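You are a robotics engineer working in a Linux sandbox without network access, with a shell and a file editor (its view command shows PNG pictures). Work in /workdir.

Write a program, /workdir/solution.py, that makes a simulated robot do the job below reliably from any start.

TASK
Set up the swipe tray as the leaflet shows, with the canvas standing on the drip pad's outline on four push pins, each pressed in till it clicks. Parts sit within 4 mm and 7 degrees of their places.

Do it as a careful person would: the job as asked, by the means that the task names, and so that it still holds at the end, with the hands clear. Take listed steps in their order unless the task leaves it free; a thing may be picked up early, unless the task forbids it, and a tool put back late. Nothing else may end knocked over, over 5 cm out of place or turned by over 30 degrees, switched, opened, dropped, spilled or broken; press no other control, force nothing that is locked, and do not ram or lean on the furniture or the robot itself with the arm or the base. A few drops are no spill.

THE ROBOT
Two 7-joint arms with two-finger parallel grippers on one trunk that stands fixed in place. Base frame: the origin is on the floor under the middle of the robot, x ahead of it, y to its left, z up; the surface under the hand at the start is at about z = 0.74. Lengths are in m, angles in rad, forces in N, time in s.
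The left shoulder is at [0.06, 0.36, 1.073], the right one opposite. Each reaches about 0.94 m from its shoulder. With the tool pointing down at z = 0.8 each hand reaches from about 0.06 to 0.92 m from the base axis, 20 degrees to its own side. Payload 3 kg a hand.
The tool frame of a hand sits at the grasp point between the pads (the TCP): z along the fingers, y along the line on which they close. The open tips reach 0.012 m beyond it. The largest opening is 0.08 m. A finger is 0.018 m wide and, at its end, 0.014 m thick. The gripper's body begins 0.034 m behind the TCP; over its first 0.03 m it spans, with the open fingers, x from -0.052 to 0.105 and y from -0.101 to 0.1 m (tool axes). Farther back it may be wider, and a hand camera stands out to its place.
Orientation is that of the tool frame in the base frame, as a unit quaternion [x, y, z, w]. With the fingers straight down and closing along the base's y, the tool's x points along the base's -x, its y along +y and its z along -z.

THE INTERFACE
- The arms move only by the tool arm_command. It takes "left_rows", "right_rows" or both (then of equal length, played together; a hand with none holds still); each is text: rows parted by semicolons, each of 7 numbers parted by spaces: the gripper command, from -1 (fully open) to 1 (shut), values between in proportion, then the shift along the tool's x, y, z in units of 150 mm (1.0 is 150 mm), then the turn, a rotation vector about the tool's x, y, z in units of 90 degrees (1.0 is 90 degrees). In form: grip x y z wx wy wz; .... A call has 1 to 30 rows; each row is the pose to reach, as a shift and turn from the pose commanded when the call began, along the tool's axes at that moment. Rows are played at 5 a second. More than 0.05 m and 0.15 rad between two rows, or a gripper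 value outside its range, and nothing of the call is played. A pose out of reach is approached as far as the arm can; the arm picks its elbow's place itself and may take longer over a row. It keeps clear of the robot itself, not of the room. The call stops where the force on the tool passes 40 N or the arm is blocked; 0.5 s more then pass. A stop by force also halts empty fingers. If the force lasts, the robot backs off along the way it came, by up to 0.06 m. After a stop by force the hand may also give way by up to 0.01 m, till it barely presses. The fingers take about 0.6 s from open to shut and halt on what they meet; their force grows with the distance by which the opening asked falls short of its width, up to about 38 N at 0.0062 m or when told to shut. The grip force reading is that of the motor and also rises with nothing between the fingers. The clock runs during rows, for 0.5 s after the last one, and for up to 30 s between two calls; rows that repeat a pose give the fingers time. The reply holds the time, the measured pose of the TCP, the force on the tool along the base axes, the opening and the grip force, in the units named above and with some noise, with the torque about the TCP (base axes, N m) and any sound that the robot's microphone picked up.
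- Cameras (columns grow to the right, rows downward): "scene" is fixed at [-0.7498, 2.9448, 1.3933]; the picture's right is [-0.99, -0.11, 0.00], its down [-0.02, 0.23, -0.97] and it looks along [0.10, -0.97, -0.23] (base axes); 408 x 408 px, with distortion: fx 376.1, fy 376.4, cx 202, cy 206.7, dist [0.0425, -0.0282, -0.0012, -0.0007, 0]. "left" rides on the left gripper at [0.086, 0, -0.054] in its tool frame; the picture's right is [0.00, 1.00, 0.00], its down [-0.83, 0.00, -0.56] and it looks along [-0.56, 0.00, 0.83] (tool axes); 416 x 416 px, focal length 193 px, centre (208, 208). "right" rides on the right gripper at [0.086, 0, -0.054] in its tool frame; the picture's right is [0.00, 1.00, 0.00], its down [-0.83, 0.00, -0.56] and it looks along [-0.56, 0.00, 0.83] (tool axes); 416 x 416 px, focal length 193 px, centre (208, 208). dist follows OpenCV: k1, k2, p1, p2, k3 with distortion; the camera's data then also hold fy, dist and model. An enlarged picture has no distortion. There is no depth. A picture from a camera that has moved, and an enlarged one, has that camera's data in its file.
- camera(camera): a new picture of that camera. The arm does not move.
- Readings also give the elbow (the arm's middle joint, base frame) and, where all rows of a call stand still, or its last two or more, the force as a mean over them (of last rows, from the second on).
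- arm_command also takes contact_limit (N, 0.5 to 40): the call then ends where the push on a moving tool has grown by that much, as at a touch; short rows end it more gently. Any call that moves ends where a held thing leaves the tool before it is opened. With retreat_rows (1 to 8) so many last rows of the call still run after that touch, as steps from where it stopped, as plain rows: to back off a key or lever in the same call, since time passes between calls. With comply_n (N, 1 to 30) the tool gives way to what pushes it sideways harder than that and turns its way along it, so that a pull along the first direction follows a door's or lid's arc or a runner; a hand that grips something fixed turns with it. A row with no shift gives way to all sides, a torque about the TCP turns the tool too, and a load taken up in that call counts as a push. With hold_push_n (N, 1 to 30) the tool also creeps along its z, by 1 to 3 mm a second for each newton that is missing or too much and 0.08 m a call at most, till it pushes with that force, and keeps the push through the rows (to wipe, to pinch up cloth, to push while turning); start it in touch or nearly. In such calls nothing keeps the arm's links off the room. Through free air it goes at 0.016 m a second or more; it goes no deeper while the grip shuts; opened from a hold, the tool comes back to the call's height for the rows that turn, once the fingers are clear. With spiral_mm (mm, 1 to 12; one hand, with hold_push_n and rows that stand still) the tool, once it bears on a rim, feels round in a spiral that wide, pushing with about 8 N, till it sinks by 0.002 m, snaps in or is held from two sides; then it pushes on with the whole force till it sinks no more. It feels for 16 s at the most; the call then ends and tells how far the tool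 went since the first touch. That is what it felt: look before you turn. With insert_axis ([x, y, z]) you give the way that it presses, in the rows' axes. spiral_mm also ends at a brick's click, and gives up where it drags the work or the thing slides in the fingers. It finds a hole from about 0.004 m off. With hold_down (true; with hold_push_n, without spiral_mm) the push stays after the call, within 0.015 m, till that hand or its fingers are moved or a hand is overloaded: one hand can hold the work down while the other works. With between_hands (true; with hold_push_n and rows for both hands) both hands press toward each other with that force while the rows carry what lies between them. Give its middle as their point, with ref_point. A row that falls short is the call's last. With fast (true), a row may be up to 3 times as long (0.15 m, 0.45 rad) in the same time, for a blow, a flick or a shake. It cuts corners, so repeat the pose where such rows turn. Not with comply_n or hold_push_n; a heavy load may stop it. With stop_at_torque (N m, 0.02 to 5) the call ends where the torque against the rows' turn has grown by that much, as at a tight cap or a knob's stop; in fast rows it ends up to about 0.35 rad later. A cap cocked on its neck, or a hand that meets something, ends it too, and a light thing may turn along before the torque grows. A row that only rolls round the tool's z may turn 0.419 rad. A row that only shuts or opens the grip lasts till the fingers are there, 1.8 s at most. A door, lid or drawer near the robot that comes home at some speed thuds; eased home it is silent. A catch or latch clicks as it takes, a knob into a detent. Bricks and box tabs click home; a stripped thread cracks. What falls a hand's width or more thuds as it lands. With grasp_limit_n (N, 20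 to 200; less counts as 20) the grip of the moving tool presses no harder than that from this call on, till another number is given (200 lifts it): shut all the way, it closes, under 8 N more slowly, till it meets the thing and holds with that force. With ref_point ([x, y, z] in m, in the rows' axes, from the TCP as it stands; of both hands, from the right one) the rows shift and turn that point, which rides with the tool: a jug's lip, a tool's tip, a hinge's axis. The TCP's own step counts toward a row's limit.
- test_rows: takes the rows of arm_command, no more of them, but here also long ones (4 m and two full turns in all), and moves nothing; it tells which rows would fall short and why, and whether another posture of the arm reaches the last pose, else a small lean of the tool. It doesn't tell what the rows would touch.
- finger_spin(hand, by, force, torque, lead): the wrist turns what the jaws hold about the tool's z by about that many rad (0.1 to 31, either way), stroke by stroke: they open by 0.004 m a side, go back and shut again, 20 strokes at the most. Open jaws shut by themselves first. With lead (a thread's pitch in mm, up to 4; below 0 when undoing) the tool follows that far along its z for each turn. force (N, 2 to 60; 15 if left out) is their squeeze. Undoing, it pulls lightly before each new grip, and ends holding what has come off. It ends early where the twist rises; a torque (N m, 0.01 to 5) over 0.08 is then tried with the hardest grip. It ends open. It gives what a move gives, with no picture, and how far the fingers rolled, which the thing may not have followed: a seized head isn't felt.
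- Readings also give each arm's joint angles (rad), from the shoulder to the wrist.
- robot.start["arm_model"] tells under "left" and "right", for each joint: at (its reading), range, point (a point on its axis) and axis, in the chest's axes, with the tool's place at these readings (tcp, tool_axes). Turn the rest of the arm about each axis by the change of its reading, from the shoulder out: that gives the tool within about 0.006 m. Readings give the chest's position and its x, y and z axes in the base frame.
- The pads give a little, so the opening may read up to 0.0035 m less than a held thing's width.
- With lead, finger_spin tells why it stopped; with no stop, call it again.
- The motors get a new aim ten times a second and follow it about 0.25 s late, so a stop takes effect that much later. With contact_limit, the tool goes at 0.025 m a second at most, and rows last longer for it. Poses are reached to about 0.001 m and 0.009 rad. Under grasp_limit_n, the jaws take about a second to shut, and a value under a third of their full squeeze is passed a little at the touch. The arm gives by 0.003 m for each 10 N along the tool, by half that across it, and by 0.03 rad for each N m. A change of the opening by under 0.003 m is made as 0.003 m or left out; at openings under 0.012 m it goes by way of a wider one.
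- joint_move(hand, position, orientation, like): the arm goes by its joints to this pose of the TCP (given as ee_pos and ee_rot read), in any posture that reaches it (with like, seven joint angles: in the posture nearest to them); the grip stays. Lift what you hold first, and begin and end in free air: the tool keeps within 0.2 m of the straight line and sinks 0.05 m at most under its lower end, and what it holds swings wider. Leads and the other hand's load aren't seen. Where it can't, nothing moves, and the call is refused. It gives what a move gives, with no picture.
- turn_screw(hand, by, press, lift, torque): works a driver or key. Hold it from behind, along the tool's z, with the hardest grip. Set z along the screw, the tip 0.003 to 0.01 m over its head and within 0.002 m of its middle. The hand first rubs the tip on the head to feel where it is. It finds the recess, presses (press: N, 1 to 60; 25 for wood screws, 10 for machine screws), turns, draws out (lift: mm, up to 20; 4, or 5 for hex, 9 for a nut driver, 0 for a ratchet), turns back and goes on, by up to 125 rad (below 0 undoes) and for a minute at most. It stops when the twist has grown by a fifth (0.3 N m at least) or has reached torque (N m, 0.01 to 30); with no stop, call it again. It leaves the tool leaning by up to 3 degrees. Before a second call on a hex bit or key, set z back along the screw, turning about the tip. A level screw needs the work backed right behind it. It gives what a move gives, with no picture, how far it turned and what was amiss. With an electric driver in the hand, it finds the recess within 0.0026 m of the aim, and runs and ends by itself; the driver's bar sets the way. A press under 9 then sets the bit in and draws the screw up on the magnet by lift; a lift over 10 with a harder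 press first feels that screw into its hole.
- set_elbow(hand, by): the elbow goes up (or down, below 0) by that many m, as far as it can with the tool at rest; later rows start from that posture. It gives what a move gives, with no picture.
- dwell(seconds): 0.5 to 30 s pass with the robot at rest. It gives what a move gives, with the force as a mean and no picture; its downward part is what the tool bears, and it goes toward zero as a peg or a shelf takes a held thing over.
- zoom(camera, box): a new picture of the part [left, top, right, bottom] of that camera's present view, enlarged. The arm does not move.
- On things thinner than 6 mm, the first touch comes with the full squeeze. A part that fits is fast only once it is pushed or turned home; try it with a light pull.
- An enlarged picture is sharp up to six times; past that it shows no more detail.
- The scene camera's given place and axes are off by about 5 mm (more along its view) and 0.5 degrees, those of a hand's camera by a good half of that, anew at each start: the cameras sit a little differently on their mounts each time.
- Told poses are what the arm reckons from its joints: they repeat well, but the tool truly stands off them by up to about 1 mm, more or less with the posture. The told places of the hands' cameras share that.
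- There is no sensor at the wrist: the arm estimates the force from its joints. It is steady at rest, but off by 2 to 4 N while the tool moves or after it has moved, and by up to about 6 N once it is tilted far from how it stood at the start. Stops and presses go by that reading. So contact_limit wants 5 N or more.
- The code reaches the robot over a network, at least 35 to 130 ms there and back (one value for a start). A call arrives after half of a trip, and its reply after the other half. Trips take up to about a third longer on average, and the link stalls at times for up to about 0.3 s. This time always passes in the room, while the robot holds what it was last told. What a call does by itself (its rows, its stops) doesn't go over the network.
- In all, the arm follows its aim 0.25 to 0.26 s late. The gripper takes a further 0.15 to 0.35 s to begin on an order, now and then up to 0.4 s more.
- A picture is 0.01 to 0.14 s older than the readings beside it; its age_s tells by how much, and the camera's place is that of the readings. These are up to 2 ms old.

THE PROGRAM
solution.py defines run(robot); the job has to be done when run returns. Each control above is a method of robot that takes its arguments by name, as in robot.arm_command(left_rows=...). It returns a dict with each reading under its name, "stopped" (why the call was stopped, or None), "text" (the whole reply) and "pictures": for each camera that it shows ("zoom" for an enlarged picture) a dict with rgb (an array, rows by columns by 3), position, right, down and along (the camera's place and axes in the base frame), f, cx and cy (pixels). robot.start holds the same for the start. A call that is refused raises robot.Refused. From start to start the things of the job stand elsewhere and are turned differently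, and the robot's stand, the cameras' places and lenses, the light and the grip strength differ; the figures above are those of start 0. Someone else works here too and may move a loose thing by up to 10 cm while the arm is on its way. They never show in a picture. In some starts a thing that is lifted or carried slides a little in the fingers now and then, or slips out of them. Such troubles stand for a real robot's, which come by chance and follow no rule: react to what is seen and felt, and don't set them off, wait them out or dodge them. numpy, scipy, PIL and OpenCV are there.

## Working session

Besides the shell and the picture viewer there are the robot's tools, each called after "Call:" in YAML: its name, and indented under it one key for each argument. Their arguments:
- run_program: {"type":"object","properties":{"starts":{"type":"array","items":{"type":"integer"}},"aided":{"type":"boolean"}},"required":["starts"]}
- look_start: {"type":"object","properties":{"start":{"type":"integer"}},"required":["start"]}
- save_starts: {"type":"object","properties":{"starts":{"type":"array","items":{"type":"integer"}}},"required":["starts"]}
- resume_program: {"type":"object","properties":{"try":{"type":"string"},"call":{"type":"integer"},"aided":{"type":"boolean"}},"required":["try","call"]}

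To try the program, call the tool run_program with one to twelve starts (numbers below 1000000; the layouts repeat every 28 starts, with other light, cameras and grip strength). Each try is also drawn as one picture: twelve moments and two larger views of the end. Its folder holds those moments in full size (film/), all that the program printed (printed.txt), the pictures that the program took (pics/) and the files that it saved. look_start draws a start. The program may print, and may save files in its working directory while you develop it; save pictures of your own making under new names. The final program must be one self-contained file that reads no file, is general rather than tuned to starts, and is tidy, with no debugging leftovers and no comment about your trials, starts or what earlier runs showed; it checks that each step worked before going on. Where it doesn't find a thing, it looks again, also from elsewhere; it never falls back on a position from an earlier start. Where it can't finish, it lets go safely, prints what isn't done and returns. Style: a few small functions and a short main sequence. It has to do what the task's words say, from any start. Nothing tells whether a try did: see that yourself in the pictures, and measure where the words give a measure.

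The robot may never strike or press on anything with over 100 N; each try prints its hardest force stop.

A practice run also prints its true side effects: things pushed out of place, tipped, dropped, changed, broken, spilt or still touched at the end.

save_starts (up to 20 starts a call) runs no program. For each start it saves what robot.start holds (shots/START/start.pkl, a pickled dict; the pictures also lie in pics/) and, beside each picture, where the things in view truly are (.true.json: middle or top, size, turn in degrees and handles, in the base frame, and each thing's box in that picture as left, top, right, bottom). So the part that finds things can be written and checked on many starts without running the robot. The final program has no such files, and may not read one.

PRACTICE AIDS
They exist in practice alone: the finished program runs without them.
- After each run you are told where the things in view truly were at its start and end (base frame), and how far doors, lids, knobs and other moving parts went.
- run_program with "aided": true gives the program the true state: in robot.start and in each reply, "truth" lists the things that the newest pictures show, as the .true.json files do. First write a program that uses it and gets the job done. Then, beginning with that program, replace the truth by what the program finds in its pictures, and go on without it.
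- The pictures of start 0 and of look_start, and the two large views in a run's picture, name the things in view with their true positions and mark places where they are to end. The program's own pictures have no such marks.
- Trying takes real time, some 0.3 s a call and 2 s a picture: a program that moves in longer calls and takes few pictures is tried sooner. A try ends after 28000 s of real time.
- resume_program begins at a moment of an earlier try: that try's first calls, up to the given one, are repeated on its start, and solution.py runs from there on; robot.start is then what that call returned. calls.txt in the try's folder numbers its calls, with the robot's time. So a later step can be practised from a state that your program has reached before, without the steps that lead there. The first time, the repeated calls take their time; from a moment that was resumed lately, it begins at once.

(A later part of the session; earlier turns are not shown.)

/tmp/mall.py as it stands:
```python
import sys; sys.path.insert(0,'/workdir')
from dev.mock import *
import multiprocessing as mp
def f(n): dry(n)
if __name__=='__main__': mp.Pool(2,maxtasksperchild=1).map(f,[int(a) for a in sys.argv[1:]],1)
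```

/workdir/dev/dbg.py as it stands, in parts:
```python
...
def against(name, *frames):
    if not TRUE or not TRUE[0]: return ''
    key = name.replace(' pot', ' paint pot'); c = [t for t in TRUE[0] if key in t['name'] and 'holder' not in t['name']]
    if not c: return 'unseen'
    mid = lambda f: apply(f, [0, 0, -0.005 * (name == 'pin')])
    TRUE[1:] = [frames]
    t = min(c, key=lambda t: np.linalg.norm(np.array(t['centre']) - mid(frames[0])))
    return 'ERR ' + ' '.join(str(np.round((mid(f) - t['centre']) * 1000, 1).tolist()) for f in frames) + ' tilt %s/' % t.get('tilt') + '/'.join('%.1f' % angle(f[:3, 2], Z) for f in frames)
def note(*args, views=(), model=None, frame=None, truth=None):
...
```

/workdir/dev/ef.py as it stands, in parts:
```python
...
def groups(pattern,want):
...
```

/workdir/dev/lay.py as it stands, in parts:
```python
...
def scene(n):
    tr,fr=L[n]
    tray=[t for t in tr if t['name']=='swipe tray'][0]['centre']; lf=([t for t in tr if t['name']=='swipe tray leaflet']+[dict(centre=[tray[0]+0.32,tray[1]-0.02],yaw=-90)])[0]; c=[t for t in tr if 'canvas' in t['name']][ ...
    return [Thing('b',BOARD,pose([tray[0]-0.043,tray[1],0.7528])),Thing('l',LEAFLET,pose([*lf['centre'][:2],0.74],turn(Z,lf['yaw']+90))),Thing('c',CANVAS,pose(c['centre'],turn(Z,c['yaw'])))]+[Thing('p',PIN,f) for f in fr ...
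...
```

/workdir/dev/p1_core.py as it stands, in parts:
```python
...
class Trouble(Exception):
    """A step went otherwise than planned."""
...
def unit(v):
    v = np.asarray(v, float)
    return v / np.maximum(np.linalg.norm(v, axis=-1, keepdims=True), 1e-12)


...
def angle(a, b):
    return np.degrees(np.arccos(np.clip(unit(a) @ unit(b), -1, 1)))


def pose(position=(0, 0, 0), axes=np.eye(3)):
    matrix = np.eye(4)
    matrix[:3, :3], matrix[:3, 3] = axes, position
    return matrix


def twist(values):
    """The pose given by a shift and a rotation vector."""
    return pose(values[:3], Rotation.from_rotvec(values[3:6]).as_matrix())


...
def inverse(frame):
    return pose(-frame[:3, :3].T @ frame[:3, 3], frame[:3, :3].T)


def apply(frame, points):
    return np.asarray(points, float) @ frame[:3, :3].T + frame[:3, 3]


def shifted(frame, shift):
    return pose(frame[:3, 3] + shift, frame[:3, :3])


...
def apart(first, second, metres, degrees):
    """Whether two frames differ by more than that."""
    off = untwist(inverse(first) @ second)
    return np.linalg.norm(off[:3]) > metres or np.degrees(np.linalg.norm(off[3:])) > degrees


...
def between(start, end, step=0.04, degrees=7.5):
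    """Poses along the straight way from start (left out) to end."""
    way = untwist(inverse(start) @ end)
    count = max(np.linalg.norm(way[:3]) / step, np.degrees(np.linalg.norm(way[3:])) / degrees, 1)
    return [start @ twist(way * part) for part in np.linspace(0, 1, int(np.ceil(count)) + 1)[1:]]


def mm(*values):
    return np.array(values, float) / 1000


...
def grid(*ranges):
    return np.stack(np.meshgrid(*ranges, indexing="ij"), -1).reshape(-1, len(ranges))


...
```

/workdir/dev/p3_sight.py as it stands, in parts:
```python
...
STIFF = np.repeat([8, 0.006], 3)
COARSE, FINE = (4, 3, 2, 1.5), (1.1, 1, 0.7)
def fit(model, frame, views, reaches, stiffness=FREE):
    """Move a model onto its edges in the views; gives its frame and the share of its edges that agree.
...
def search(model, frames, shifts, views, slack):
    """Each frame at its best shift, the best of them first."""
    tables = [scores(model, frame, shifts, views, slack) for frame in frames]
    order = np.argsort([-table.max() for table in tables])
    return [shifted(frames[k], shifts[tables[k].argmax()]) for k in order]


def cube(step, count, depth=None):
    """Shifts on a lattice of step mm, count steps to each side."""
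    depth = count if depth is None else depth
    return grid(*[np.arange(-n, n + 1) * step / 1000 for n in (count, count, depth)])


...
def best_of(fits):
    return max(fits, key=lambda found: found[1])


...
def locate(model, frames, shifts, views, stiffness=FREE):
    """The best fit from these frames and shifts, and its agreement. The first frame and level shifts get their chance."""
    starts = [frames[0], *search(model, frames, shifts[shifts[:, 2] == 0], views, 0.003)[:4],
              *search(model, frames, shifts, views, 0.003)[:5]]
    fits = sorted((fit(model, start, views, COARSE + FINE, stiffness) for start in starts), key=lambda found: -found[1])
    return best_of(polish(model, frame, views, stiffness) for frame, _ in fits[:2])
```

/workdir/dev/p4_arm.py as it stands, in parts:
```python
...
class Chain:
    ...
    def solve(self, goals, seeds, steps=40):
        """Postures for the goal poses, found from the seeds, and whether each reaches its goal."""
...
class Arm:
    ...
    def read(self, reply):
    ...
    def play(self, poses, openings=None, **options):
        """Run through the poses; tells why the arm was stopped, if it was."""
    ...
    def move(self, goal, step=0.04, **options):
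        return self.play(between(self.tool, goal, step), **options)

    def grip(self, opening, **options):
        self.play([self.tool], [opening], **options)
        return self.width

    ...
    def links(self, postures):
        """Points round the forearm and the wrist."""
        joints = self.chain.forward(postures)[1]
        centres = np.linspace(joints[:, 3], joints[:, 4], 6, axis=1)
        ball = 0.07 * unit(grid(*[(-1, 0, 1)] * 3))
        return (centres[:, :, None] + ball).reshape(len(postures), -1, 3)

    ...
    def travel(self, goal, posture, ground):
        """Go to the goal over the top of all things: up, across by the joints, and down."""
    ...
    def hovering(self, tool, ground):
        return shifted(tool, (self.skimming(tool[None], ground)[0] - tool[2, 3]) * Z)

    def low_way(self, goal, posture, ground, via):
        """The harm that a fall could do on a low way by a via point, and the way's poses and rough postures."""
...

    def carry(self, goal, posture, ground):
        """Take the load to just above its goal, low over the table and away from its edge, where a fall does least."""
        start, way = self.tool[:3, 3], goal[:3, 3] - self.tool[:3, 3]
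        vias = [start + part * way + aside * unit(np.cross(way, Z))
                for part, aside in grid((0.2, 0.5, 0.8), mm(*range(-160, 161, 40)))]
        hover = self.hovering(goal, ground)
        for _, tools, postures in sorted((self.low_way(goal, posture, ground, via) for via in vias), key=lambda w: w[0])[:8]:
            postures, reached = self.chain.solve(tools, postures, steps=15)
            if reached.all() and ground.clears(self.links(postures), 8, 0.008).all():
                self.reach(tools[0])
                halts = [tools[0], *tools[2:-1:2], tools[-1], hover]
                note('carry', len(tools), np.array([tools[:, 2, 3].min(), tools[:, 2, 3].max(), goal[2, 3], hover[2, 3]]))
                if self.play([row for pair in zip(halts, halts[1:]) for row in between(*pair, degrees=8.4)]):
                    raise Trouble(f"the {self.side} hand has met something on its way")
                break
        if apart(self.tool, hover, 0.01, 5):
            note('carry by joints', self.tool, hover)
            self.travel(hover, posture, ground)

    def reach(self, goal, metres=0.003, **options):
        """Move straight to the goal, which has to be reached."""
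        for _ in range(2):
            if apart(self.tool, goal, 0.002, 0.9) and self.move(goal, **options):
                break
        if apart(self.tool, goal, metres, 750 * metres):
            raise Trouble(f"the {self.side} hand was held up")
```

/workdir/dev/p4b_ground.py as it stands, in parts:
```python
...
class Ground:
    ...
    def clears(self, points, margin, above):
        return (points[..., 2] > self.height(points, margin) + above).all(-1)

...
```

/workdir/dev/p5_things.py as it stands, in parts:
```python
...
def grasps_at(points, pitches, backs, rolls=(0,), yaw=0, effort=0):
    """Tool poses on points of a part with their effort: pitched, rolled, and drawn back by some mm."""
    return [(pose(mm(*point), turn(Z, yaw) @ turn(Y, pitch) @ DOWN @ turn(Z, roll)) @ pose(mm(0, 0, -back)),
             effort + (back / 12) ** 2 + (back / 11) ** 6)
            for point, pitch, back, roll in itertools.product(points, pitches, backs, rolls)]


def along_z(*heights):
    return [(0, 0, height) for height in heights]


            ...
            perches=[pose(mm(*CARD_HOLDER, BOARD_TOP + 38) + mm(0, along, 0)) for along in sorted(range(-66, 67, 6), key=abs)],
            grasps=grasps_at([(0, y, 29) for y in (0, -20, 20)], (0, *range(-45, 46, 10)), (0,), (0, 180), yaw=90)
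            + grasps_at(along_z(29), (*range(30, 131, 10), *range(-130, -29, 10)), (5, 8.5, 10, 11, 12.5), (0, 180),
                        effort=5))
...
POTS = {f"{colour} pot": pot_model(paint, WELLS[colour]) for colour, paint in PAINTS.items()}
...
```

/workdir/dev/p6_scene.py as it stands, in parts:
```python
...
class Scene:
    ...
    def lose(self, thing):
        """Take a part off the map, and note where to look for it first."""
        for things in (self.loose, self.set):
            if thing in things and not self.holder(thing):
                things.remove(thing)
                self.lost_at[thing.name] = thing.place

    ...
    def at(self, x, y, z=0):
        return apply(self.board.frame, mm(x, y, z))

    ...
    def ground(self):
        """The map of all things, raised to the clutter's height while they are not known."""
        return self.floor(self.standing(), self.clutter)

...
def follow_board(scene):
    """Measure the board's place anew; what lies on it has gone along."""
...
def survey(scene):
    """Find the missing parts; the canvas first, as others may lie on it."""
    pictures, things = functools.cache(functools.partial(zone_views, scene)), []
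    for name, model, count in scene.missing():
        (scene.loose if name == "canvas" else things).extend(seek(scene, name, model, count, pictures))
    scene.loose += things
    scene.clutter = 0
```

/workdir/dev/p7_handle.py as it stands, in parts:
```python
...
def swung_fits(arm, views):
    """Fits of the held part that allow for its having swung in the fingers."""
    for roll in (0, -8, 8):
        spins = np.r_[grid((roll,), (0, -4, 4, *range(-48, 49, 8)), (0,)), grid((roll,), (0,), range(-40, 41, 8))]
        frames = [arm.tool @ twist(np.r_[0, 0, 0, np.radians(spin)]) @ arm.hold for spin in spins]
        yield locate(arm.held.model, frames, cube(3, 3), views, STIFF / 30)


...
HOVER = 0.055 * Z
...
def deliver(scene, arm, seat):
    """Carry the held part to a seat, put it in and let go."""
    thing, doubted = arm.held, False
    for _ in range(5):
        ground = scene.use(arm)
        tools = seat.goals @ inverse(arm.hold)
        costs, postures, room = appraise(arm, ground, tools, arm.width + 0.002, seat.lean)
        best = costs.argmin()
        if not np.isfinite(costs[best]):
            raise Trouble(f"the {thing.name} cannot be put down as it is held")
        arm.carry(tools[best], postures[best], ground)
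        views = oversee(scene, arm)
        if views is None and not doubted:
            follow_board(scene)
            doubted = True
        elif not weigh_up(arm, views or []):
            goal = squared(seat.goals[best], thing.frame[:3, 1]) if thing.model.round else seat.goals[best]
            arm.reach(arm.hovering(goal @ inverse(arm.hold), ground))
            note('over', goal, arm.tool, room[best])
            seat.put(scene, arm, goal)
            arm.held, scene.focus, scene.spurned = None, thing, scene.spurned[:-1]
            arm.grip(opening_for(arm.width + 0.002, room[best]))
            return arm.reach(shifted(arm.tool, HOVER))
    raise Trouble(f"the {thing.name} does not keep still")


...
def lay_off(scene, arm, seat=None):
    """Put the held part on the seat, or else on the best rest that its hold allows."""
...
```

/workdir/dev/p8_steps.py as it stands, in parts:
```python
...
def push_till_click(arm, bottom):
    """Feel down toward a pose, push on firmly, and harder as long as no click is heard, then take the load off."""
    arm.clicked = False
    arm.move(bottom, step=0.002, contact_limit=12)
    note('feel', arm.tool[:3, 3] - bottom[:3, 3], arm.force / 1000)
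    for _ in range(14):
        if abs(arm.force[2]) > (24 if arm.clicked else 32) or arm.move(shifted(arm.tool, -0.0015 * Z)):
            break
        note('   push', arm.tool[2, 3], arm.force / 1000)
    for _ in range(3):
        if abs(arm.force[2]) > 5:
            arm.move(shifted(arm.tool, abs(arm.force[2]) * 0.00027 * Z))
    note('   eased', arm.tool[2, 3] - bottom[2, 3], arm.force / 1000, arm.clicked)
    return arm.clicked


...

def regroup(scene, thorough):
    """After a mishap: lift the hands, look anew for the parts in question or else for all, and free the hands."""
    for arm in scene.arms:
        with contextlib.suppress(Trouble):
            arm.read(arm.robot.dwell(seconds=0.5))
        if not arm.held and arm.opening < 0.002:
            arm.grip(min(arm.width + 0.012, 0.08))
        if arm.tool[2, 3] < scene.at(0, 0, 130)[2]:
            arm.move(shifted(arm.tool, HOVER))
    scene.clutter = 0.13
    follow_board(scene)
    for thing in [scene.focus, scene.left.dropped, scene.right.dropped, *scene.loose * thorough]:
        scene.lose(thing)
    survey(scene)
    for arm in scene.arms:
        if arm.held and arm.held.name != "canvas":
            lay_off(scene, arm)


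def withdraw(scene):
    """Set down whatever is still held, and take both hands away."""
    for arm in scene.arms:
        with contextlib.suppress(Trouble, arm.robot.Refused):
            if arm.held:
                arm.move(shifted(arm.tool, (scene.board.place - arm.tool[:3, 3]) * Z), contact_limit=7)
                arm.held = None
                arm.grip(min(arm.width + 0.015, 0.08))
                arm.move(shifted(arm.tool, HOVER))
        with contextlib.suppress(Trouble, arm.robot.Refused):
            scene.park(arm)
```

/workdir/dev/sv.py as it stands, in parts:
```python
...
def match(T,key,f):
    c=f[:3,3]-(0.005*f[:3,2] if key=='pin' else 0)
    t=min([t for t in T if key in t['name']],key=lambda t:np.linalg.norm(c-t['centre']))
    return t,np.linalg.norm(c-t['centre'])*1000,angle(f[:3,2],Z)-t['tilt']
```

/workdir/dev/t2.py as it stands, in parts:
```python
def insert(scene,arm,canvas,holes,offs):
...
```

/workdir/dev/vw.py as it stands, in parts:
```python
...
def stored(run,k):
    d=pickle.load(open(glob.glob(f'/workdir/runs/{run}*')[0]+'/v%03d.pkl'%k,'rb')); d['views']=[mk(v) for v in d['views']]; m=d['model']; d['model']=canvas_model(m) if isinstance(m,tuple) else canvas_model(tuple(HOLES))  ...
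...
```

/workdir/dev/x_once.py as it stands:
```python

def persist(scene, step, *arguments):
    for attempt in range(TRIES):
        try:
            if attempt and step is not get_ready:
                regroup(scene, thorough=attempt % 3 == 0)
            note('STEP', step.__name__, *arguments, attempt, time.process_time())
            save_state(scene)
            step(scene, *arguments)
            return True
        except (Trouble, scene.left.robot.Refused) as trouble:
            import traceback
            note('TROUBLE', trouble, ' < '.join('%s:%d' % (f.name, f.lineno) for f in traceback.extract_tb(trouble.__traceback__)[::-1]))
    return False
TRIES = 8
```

View /tmp/a.png

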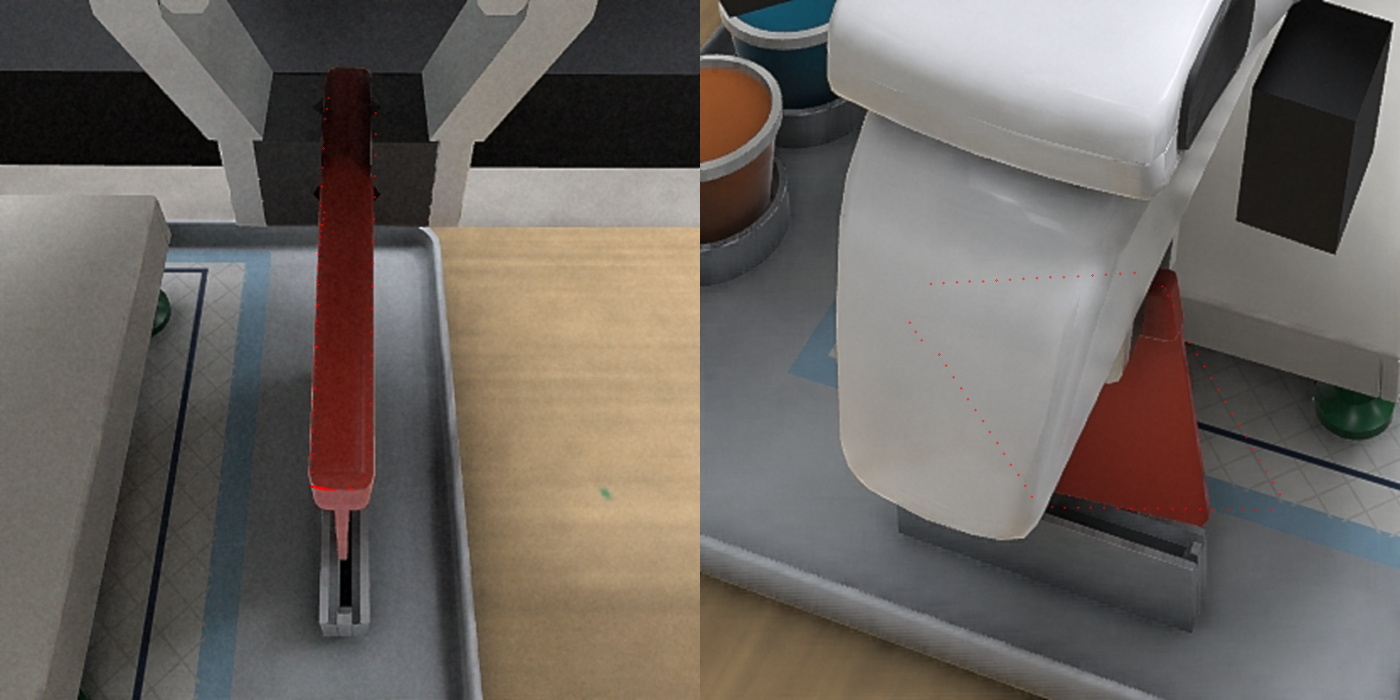

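```bash
cd /workdir && python3 - <<'E'
import glob,re
for f in sorted(glob.glob('runs/02[6-9]*/log.txt')+glob.glob('runs/03*/log.txt')):
    L=open(f).read().split('\n')
    for i,l in enumerate(L):
        m=re.search(r'gripped (\w+) card \[.*?\] \[(\S+) (\S+) (\S+) \| tilt (\S+).*\] (\S+) (\S+) (\d)',l)
        if m and float(m.group(6))<0.02:
            nxt=next((x for x in L[i+1:i+12] if 'in hand card' in x or 'SLIP' in x or 'INJECTED' in x),'')
            e=re.search(r'\] (\S+) (\S+) (\[.*?\]) (\S+) (\S+) (ERR \[.*?\] \[.*?\] tilt \S+)?',nxt)
            print(f[5:-8],m.group(1),m.group(2),m.group(5),'room',m.group(8),'|',' '.join(g or '' for g in e.groups()) if e and 'in hand' in nxt else nxt[:30])
E
```

```text
026_start1 right 17.5 175.3 room 4 | 0.4211 0.6094 [3.4, 0.1, -0.2] 0.4765 0.008 ERR [2.9, 1.4, 1.2] [-0.4, 1.5, 0.7] tilt 1/0.5/0.2
026_start2 right -27.6 165.0 room 4 | 0.5945 0.5945 [0.2, 0.4, -0.1] 0.3109 0.008 ERR [-0.5, 1.3, 0.7] [-0.6, 1.7, 0.6] tilt 1/0.1/0.4
026_start5 right -22.1 175.0 room 4 | 0.5708 0.5708 [-0.5, -0.1, -0.0] 0.4256 0.0081 ERR [0.0, 0.2, 0.4] [-0.4, 0.3, 0.4] tilt 1/0.5/0.1
026_start6 right 16.9 174.9 room 2 | 
027_start11 right 17.4 175.0 room 4 | c912 INJECTED DROP card [526.0
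031_start23 right 17.9 174.7 room 4 | c616 INJECTED DROP card [447.5
031_start24 right 18.1 175.1 room 4 | c631 INJECTED DROP card [699.2
031_start25 right 17.2 174.9 room 4 | c600 INJECTED DROP card [613.6
031_start26 right 17.1 174.6 room 2 | c907 INJECTED DROP card [613.5
031_start27 right 17.2 175.0 room 2 | c691 INJECTED DROP card [648.0
031_start27 left 20.1 179.8 room 4 | 0.6547 0.6547 [-0.7, -0.5, 0.6] 0.9421 0.0079 ERR [0.8, -0.5, 0.8] [0.1, 0.1, 1.4] tilt 1/0.8/0.3
031_start27 left 19.7 179.8 room 4 | 0.7073 0.7073 [-0.8, -0.7, 0.5] 0.5641 0.0079 ERR [0.5, -0.7, 0.7] [-0.3, 0.1, 1.2] tilt 1/0.4/0.2
032_start13 right 19.5 179.6 room 2 | c664 INJECTED DROP card [469.0
032_start78 right 17.2 175.0 room 4 | c763 INJECTED DROP card [657.6
032_start78 left -0.6 179.9 room 2 | c854 INJECTED DROP card [578.5
032_start78 left 20.0 179.8 room 4 | 0.7204 0.7204 [-0.7, -0.4, 0.6] 0.373 0.0082 ERR [0.2, -0.2, -0.0] [-0.5, 0.2, 0.6] tilt 0/0.6/0.2
032_start78 left 19.7 179.7 room 4 | 0.5043 0.5043 [-0.4, -0.8, 0.5] 0.9363 0.0082 ERR [0.9, 0.4, -1.1] [0.5, 1.2, -0.6] tilt 1/1.0/0.2
032_start78 left -19.7 179.7 room 4 | 0.5738 0.5738 [-0.8, 0.4, 0.3] 0.7468 0.0082 ERR [0.2, -2.1, 0.7] [-0.5, -2.5, 1.0] tilt 1/0.6/0.2
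032_start79 right 17.4 175.0 room 4 | c663 INJECTED DROP card [424.3
032_start82 right 17.7 175.1 room 2 | c620 INJECTED DROP card [511.1
032_start82 left -1.1 179.9 room 4 | c1909 INJECTED DROP card [479.
032_start82 left 20.6 179.8 room 4 | 0.6794 0.6794 [-0.5, -0.5, 0.7] 1.168 0.0081 ERR [1.0, 0.1, 0.2] [0.4, 0.6, 0.9] tilt 0/1.3/0.2
032_start82 left -19.8 179.6 room 4 | 0.551 0.551 [-0.5, -0.1, 0.0] 0.1213 0.0081 ERR [0.4, 0.7, 2.7] [-0.1, 0.8, 2.7] tilt 1/0.2/0.1
033_start100 right 17.0 175.0 room 4 | 0.503 0.503 [-0.4, 0.7, -0.0] 0.7863 0.0081 ERR [0.1, 0.5, 0.9] [0.5, 1.2, 0.9] tilt 1/1.0/0.3
033_start101 right 17.7 175.2 room 4 | 0.5125 0.5125 [-0.2, 0.3, -0.0] 0.2556 0.0081 ERR [-0.6, 0.4, 0.3] [-0.4, 0.8, 0.3] tilt 0/0.5/0.2
033_start102 right 17.5 174.9 room 4 | 0.5577 0.5577 [-0.8, 0.8, 0.0] 1.654 0.0081 ERR [-1.4, 0.7, 0.6] [-0.6, 1.5, 0.7] tilt 1/2.0/0.3
033_start103 right 17.4 175.1 room 4 | 0.5542 0.5542 [-0.5, -0.2, 0.1] 0.2442 0.008 ERR [0.3, 0.8, 1.3] [0.7, 0.6, 1.5] tilt 0/0.1/0.2
033_start104 right 16.9 174.6 room 4 | 0.5238 0.5238 [-0.2, 0.7, -0.0] 0.5773 0.0079 ERR [-0.5, 0.4, 1.2] [-0.4, 1.1, 1.2] tilt 0/0.2/0.4
033_start105 right -26.5 165.3 room 4 | 0.5655 0.5655 [-0.3, 0.6, -0.1] 1.139 0.0081 ERR [-1.6, 1.3, 0.5] [-1.2, 1.9, 0.6] tilt 0/1.1/0.3
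033_start106 right 17.7 175.1 room 4 | 0.5929 0.5929 [-1.5, 1.3, 0.9] 2.168 0.008 ERR [-1.9, -0.6, -1.1] [-0.4, 0.7, -0.1] tilt 0/2.2/0.2
033_start107 right 17.3 175.0 room 4 | 0.5273 0.5273 [-0.4, 0.1, 0.1] 0.4936 0.008 ERR [-0.4, 0.5, 0.9] [0.0, 0.6, 1.0] tilt 0/0.4/0.2
033_start107 left -16.9 174.7 room 4 | 0.6462 0.6462 [4.4, -0.6, -0.9] 0.4645 0.008 ERR [-0.8, -0.0, 0.2] [-5.3, -0.6, -0.3] tilt 1/0.3/0.4
034_start108 right 17.3 175.1 room 2 | 0.5481 0.5481 [-2.0, 0.2, 0.2] 1.021 0.008 ERR [-1.0, -0.7, 0.1] [1.0, -0.5, 0.5] tilt 0/1.2/0.3
034_start109 right 17.6 174.9 room 2 | 0.5184 0.5184 [-3.0, 1.6, -0.5] 2.01 0.0079 ERR [-2.4, -0.8, -0.8] [0.6, 0.8, -1.1] tilt 0/2.0/0.1
034_start111 right 17.9 175.0 room 2 | c674 SLIP card [586.7 -334.0 8
034_start112 right -26.6 165.3 room 2 | 0.6174 0.6174 [-2.0, 0.5, -0.3] 1.74 0.0081 ERR [-2.8, -0.8, -0.9] [-0.8, -0.4, -0.7] tilt 0/2.2/0.4
034_start113 right 17.3 175.0 room 2 | 0.348 0.5832 [-17.7, 4.7, 15.4] 22.21 0.0072 ERR [-12.5, -3.1, -8.0] [3.8, 1.4, 8.8] tilt 7/22.3/0.2
034_start114 right 17.2 174.8 room 2 | 0.5435 0.5435 [-2.4, -0.6, 1.1] 1.416 0.008 ERR [-1.5, 0.2, -0.2] [0.7, -0.4, 1.1] tilt 0/1.7/0.4
034_start115 right 17.1 174.5 room 2 | 0.5667 0.5667 [-0.4, 0.3, 0.1] 0.4861 0.0079 ERR [-0.4, -0.2, -0.2] [-0.0, 0.1, -0.0] tilt 0/0.4/0.2
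034_start116 right 17.7 174.7 room 2 | 0.5899 0.5899 [0.3, -0.1, 0.1] 0.8999 0.0082 ERR [-0.0, -0.1, 1.0] [0.3, -0.0, 1.1] tilt 0/0.9/0.2
```

```bash
cd /workdir && cat > /tmp/h3.py <<'E'
import sys; sys.path.insert(0,'/workdir')
from dev.st import *
import re
cases=[]
for r in sorted(glob.glob('runs/02[4-9]*')+glob.glob('runs/03*')):
    for l in open(r+'/log.txt'):
        m=re.match(r'c\d+ in hand (.*?) \[.*?\] (\S+) (\S+) \[.*#(\d+)$',l.strip())
        if m and float(m.group(2))<0.5 and m.group(1) not in('canvas',) and 'ERR' in l: cases.append((r[5:],int(m.group(4)),m.group(1)))
CAM=pose(mm(86,0,-54),np.column_stack([[0,1,0],[-.829,0,-.559],[-.559,0,.829]]))
def err(d,name,f):
    key=name.replace(' pot',' paint pot'); c=[t for t in d['truth'][0] if key in t['name'] and 'holder' not in t['name']]
    if not c: return None
    mid=apply(f,[0,0,-0.005*(name=='pin')]); t=min(c,key=lambda t:np.linalg.norm(np.array(t['centre'])-mid))
    return '%4.1f/%3.0f'%(np.linalg.norm(mid-t['centre'])*1000,angle(f[:3,2],Z)-t.get('tilt',0))
for run,k,name in cases[int(sys.argv[1])::2]:
    d=stored(run,k); m=d['model']; v=d['views']; new,old=d['frames']
    if m is None: m=POTS[name]
    tool=v[0].told@inverse(CAM)
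    for w in v: w.frame=inverse(tool)@w.frame
    hold=inverse(tool)@old
    f0,a0=best_of([fit(m,hold,v,FINE,STIFF),fit(m,hold,v,COARSE+FINE,STIFF/8)])
    if a0>=0.5: continue
    out=[]
    sh=mm(*grid(range(-21,22,3),(0,),range(-12,19,3)))
    for S,rolls in ((np.array([.3,100,.3,2e-4,2e-4,2e-4]),(0,-8,8)),(np.array([.3,100,.3,.02,2e-4,.02]),(0,)),(np.array([.3,100,.3,.2,2e-4,.2]),(0,)),(np.array([.3,100,.3,.02,2e-4,.02]),(0,-8,8))):
        fits=[(f0,a0+0.12)]
        for roll in rolls:
            spins=np.r_[grid((roll,),(0,-4,4,*range(-48,49,8)),(0,)),grid((roll,),(0,),range(-40,41,8))]
            swung=[twist(np.r_[0,0,0,np.radians(s)])@hold for s in spins]
            fits.append(locate(m,swung,sh,v,S))
        f,a=best_of(fits); out+=['%s %.2f'%(err(d,name,tool@f),a)]
    print(run,k,name,'%.2f'%a0,'old',err(d,name,old),' | '.join(out),flush=True)
E
export OMP_NUM_THREADS=1 OPENBLAS_NUM_THREADS=1; (timeout 550 python3 /tmp/h3.py 0 > /tmp/h2_0.txt 2>&1 &  timeout 550 python3 /tmp/h3.py 1 > /tmp/h2_1.txt 2>&1; wait); cat /tmp/h2_0.txt /tmp/h2_1.txt | sort
```

```text
025_start6 18 pin 0.40 old  3.1/  1  1.2/ -1 0.73 |  2.0/ -1 0.61 |  3.1/ -2 0.61 |  1.2/ -1 0.63
025_start7 31 pin 0.48 old  1.4/  0  0.7/ -0 0.70 |  0.8/ -5 0.60 |  0.8/ -5 0.60 |  0.6/  0 0.65
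025_start7 55 pin 0.35 old  3.2/  6  0.8/  1 0.85 |  1.0/  4 0.47 |  1.0/  4 0.47 |  0.6/  1 0.52
026_start1 156 umber pot 0.38 old  0.6/ -1  5.2/  9 0.63 |  0.8/  2 0.81 |  3.0/  6 0.68 |  0.8/  2 0.81
026_start1 158 umber pot 0.50 old  7.5/-10 12.9/ -7 0.62 | 12.9/ -7 0.62 | 12.9/ -7 0.62 | 12.9/ -7 0.62
026_start1 71 pin 0.40 old  1.8/ -2  1.6/  1 0.77 |  1.3/  0 0.71 |  1.3/  0 0.72 |  1.3/  0 0.72
026_start6 28 pin 0.36 old  2.5/ -2  1.4/ -0 0.81 |  1.4/ -0 0.64 |  1.4/ -0 0.61 |  1.4/ -0 0.64
027_start10 17 pin 0.33 old  4.4/  0  1.4/  0 0.61 |  3.2/ -0 0.53 |  3.2/ -0 0.54 |  3.2/ -0 0.53
027_start12 114 pin 0.36 old  2.8/  2  0.5/ -1 0.74 |  1.6/  3 0.48 |  1.1/  2 0.49 |  0.5/ -1 0.69
030_start20 22 pin 0.42 old  2.9/ -1  9.0/ 43 0.69 |  1.3/ -2 0.54 |  1.3/ -2 0.54 |  1.3/ -2 0.54
030_start21 19 pin 0.23 old  1.7/ -4  0.9/ -3 0.64 |  3.4/-17 0.38 |  3.3/-17 0.38 |  6.3/ 15 0.39
031_start25 92 copper pot 0.26 old 19.3/-48  2.2/ -2 0.62 |  5.2/-14 0.48 |  5.3/-14 0.42 |  5.2/-14 0.48
032_start78 152 yellow pot 0.30 old 10.1/  0  1.2/  1 0.69 |  1.0/  0 0.69 |  1.4/  0 0.67 |  1.0/  0 0.69
032_start80 114 umber pot 0.47 old  1.7/  1 12.2/  9 0.64 |  1.4/  1 0.59 |  1.4/  1 0.59 | 12.1/ 10 0.62
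032_start82 104 teal pot 0.40 old  3.2/-10  1.7/ -0 0.73 |  2.6/ -7 0.52 |  2.6/ -7 0.52 |  2.0/ -0 0.70
033_start100 31 pin 0.32 old  7.5/  0  1.1/ -0 0.79 |  0.8/ -0 0.63 |  0.8/ -0 0.61 |  0.8/ -0 0.63
033_start101 108 copper pot 0.18 old 19.5/-46  0.9/ -4 0.68 |  1.0/ -2 0.68 |  0.9/ -4 0.66 |  1.0/ -2 0.68
033_start102 105 yellow pot 0.34 old 12.2/-37  1.2/ -1 0.72 | 10.5/-35 0.46 | 10.5/-35 0.46 |  1.3/ -1 0.72
033_start102 109 yellow pot 0.33 old 10.6/-49  1.3/ -2 0.66 | 11.3/-43 0.45 | 11.3/-43 0.45 |  1.3/ -2 0.60
033_start103 84 copper pot 0.30 old 24.5/-20  0.8/ -0 0.74 |  1.0/ -1 0.59 | 24.4/-18 0.42 |  1.0/ -1 0.59
033_start105 17 pin 0.34 old  9.4/ -1  1.0/ -2 0.58 |  9.9/  0 0.46 |  9.9/  0 0.46 |  9.9/  0 0.46
033_start105 47 pin 0.39 old  3.6/  1  0.8/  0 0.60 |  0.7/  1 0.56 |  0.7/  1 0.54 |  0.7/  1 0.56
033_start106 45 pin 0.31 old  7.9/ -3  1.2/ -1 0.69 |  7.8/ -4 0.43 |  7.8/ -4 0.43 |  7.8/ -4 0.43
034_start109 43 pin 0.35 old  0.4/  1  1.4/  2 0.67 |  3.0/  9 0.49 |  3.0/  9 0.49 |  4.6/ 14 0.63
034_start113 111 card 0.36 old  9.7/ -7  5.9/  8 0.56 |  5.9/ -2 0.52 |  6.0/ -2 0.49 | 10.9/  1 0.55
034_start117 106 teal pot 0.45 old  4.4/  0  2.0/  1 0.72 |  2.0/  1 0.71 |  1.8/  1 0.70 |  2.0/  1 0.71
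034_start117 111 navy pot 0.38 old 18.5/ -4  2.4/ -1 0.68 | 18.1/ -1 0.50 | 18.1/ -1 0.50 |  1.3/  0 0.61
034_start117 118 navy pot 0.47 old  1.9/ 12  1.4/ -2 0.61 |  1.1/  5 0.59 |  1.1/  5 0.59 |  1.1/  5 0.59
```

```bash
cd /workdir && python3 - <<'E'
from dev.ed import *
sub('p4_arm.py','''    def carry(self, goal, posture, ground):''','''    def reach(self, goal''','''    def low_route(self, goal, posture, ground):
        """Poses along the least harmful low way that the arm can follow; none if there is no such way."""
        start, way = self.tool[:3, 3], goal[:3, 3] - self.tool[:3, 3]
        vias = [start + part * way + aside * unit(np.cross(way, Z))
                for part, aside in grid((0.2, 0.5, 0.8), mm(*range(-160, 161, 40)))]
        ways = sorted((self.low_way(goal, posture, ground, via) for via in vias), key=lambda found: found[0])
        for _, tools, postures in ways[:8]:
            postures, reached = self.chain.solve(tools, postures, steps=15)
            if reached.all() and ground.clears(self.links(postures), 8, 0.008).all():
                return [tools[0], *tools[2:-1:2], tools[-1]]
        return []

    def carry(self, goal, posture, ground):
        """Take the load to just above its goal, low over the table and away from its edge, where a fall does least.

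        Where it catches on something, it goes on higher up."""
        for rise in mm(0, 15, 30, 50):
            halts = [*self.low_route(goal, posture, ground), self.hovering(goal, ground)]
            halts = [shifted(halt, rise * Z) for halt in halts]
            note('carry', len(halts), rise, np.array([halts[0][2, 3], goal[2, 3], halts[-1][2, 3]]))
            if len(halts) > 1:
                self.reach(halts[0])
            rows = [row for pair in zip(halts, halts[1:]) for row in between(*pair, degrees=8.4)]
            if not self.play(rows, contact_limit=9):
                break
            note('SNAG', self.held.name, self.tool, self.force / 1000)
        else:
            raise Trouble(f"the {self.side} hand has met something on its way")
        if apart(self.tool, halts[-1], 0.01, 5):
            note('carry by joints', self.tool, halts[-1])
            self.travel(halts[-1], posture, ground)

''')
rep('p7_handle.py','''    """Fits of the held part that allow for its having swung in the fingers."""
''','''    """Fits of the held part that allow for its having slid and swung in the fingers."""
    slides = mm(*grid(range(-21, 22, 3), (-3, 0, 3), range(-12, 19, 3))) @ arm.tool[:3, :3].T
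''')
rep('p7_handle.py','frames, cube(3, 3), views, STIFF / 30)','frames, slides, views, STIFF / 30)')
rep('p7_handle.py','arm.reach(arm.hovering(goal @ inverse(arm.hold), ground))','arm.move(arm.hovering(goal @ inverse(arm.hold), ground), contact_limit=9)')
rep('p5_things.py','''grasps=grasps_at([(0, y, 29) for y in (0, -20, 20)], (0, *range(-45, 46, 10)), (0,), (0, 180), yaw=90)
''','''grasps=grasps_at(along_z(29), (0, *range(-45, 46, 10)), (0,), (0, 180), yaw=90)
            + grasps_at([(0, -20, 29), (0, 20, 29)], (0, *range(-45, 46, 10)), (0,), (0, 180), yaw=90, effort=2)
''')
rep('p8_steps.py','for _ in range(14):','for _ in range(18):')
rep('p8_steps.py','(24 if arm.clicked else 32)','(24 if arm.clicked else 34)')
sub('p8_steps.py','def regroup(scene, thorough):','def withdraw','''def free_hands(scene):
    for arm in scene.arms:
        if arm.held and arm.held.name != "canvas":
            lay_off(scene, arm)


def regroup(scene, thorough):
    """After a mishap: lift and free the hands, and look anew for the parts in question or else for all."""
    for arm in scene.arms:
        with contextlib.suppress(Trouble):
            arm.read(arm.robot.dwell(seconds=0.5))
        if not arm.held and arm.opening < 0.002:
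            arm.grip(min(arm.width + 0.012, 0.08))
        if arm.tool[2, 3] < scene.at(0, 0, 130)[2]:
            arm.move(shifted(arm.tool, HOVER))
    focus = scene.focus
    with contextlib.suppress(Trouble):
        free_hands(scene)
    scene.clutter = 0.13
    follow_board(scene)
    for thing in [focus, scene.left.dropped, scene.right.dropped, *scene.loose * thorough]:
        scene.lose(thing)
    survey(scene)
    free_hands(scene)


''')
E
sed -n '/    def pitched/,/return self.grasps\[chosen\]/p' dev/p5_things.py; dev/b.sh dev/x_once.py && python3 /tmp/mall.py 5 6 2>&1 | grep -v '^\[' | tail -5
```

```text
    def pitched(self, degrees):
        """The easiest firm grasps that lie at this angle to the part's axis, and their width."""
        chosen = self.firm & (np.abs(self.grasps[:, 2, 2] + np.cos(np.radians(degrees))) < 0.001)
        chosen &= self.efforts == self.efforts[chosen].min()
        return self.grasps[chosen], self.widths[chosen].max()
5 ok 328 116s canl8 pinl4 pinl2 pinl4 pinl2 pinl2 pinl2 pinl2 pinl2 pinl2 canl8 whir2 copr4 tear4 navr4 umbr4 yelr4 carr4 styr2
6 ok 350 128s canl8 pinl4 pinl4 pinl2 pinl4 pinl2 pinl4 pinl4 pinl4 pinl4 pinl2 canl8 whir4 copr4 tear4 navr2 navr4 umbr4 yelr4 carr4 styr2
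```

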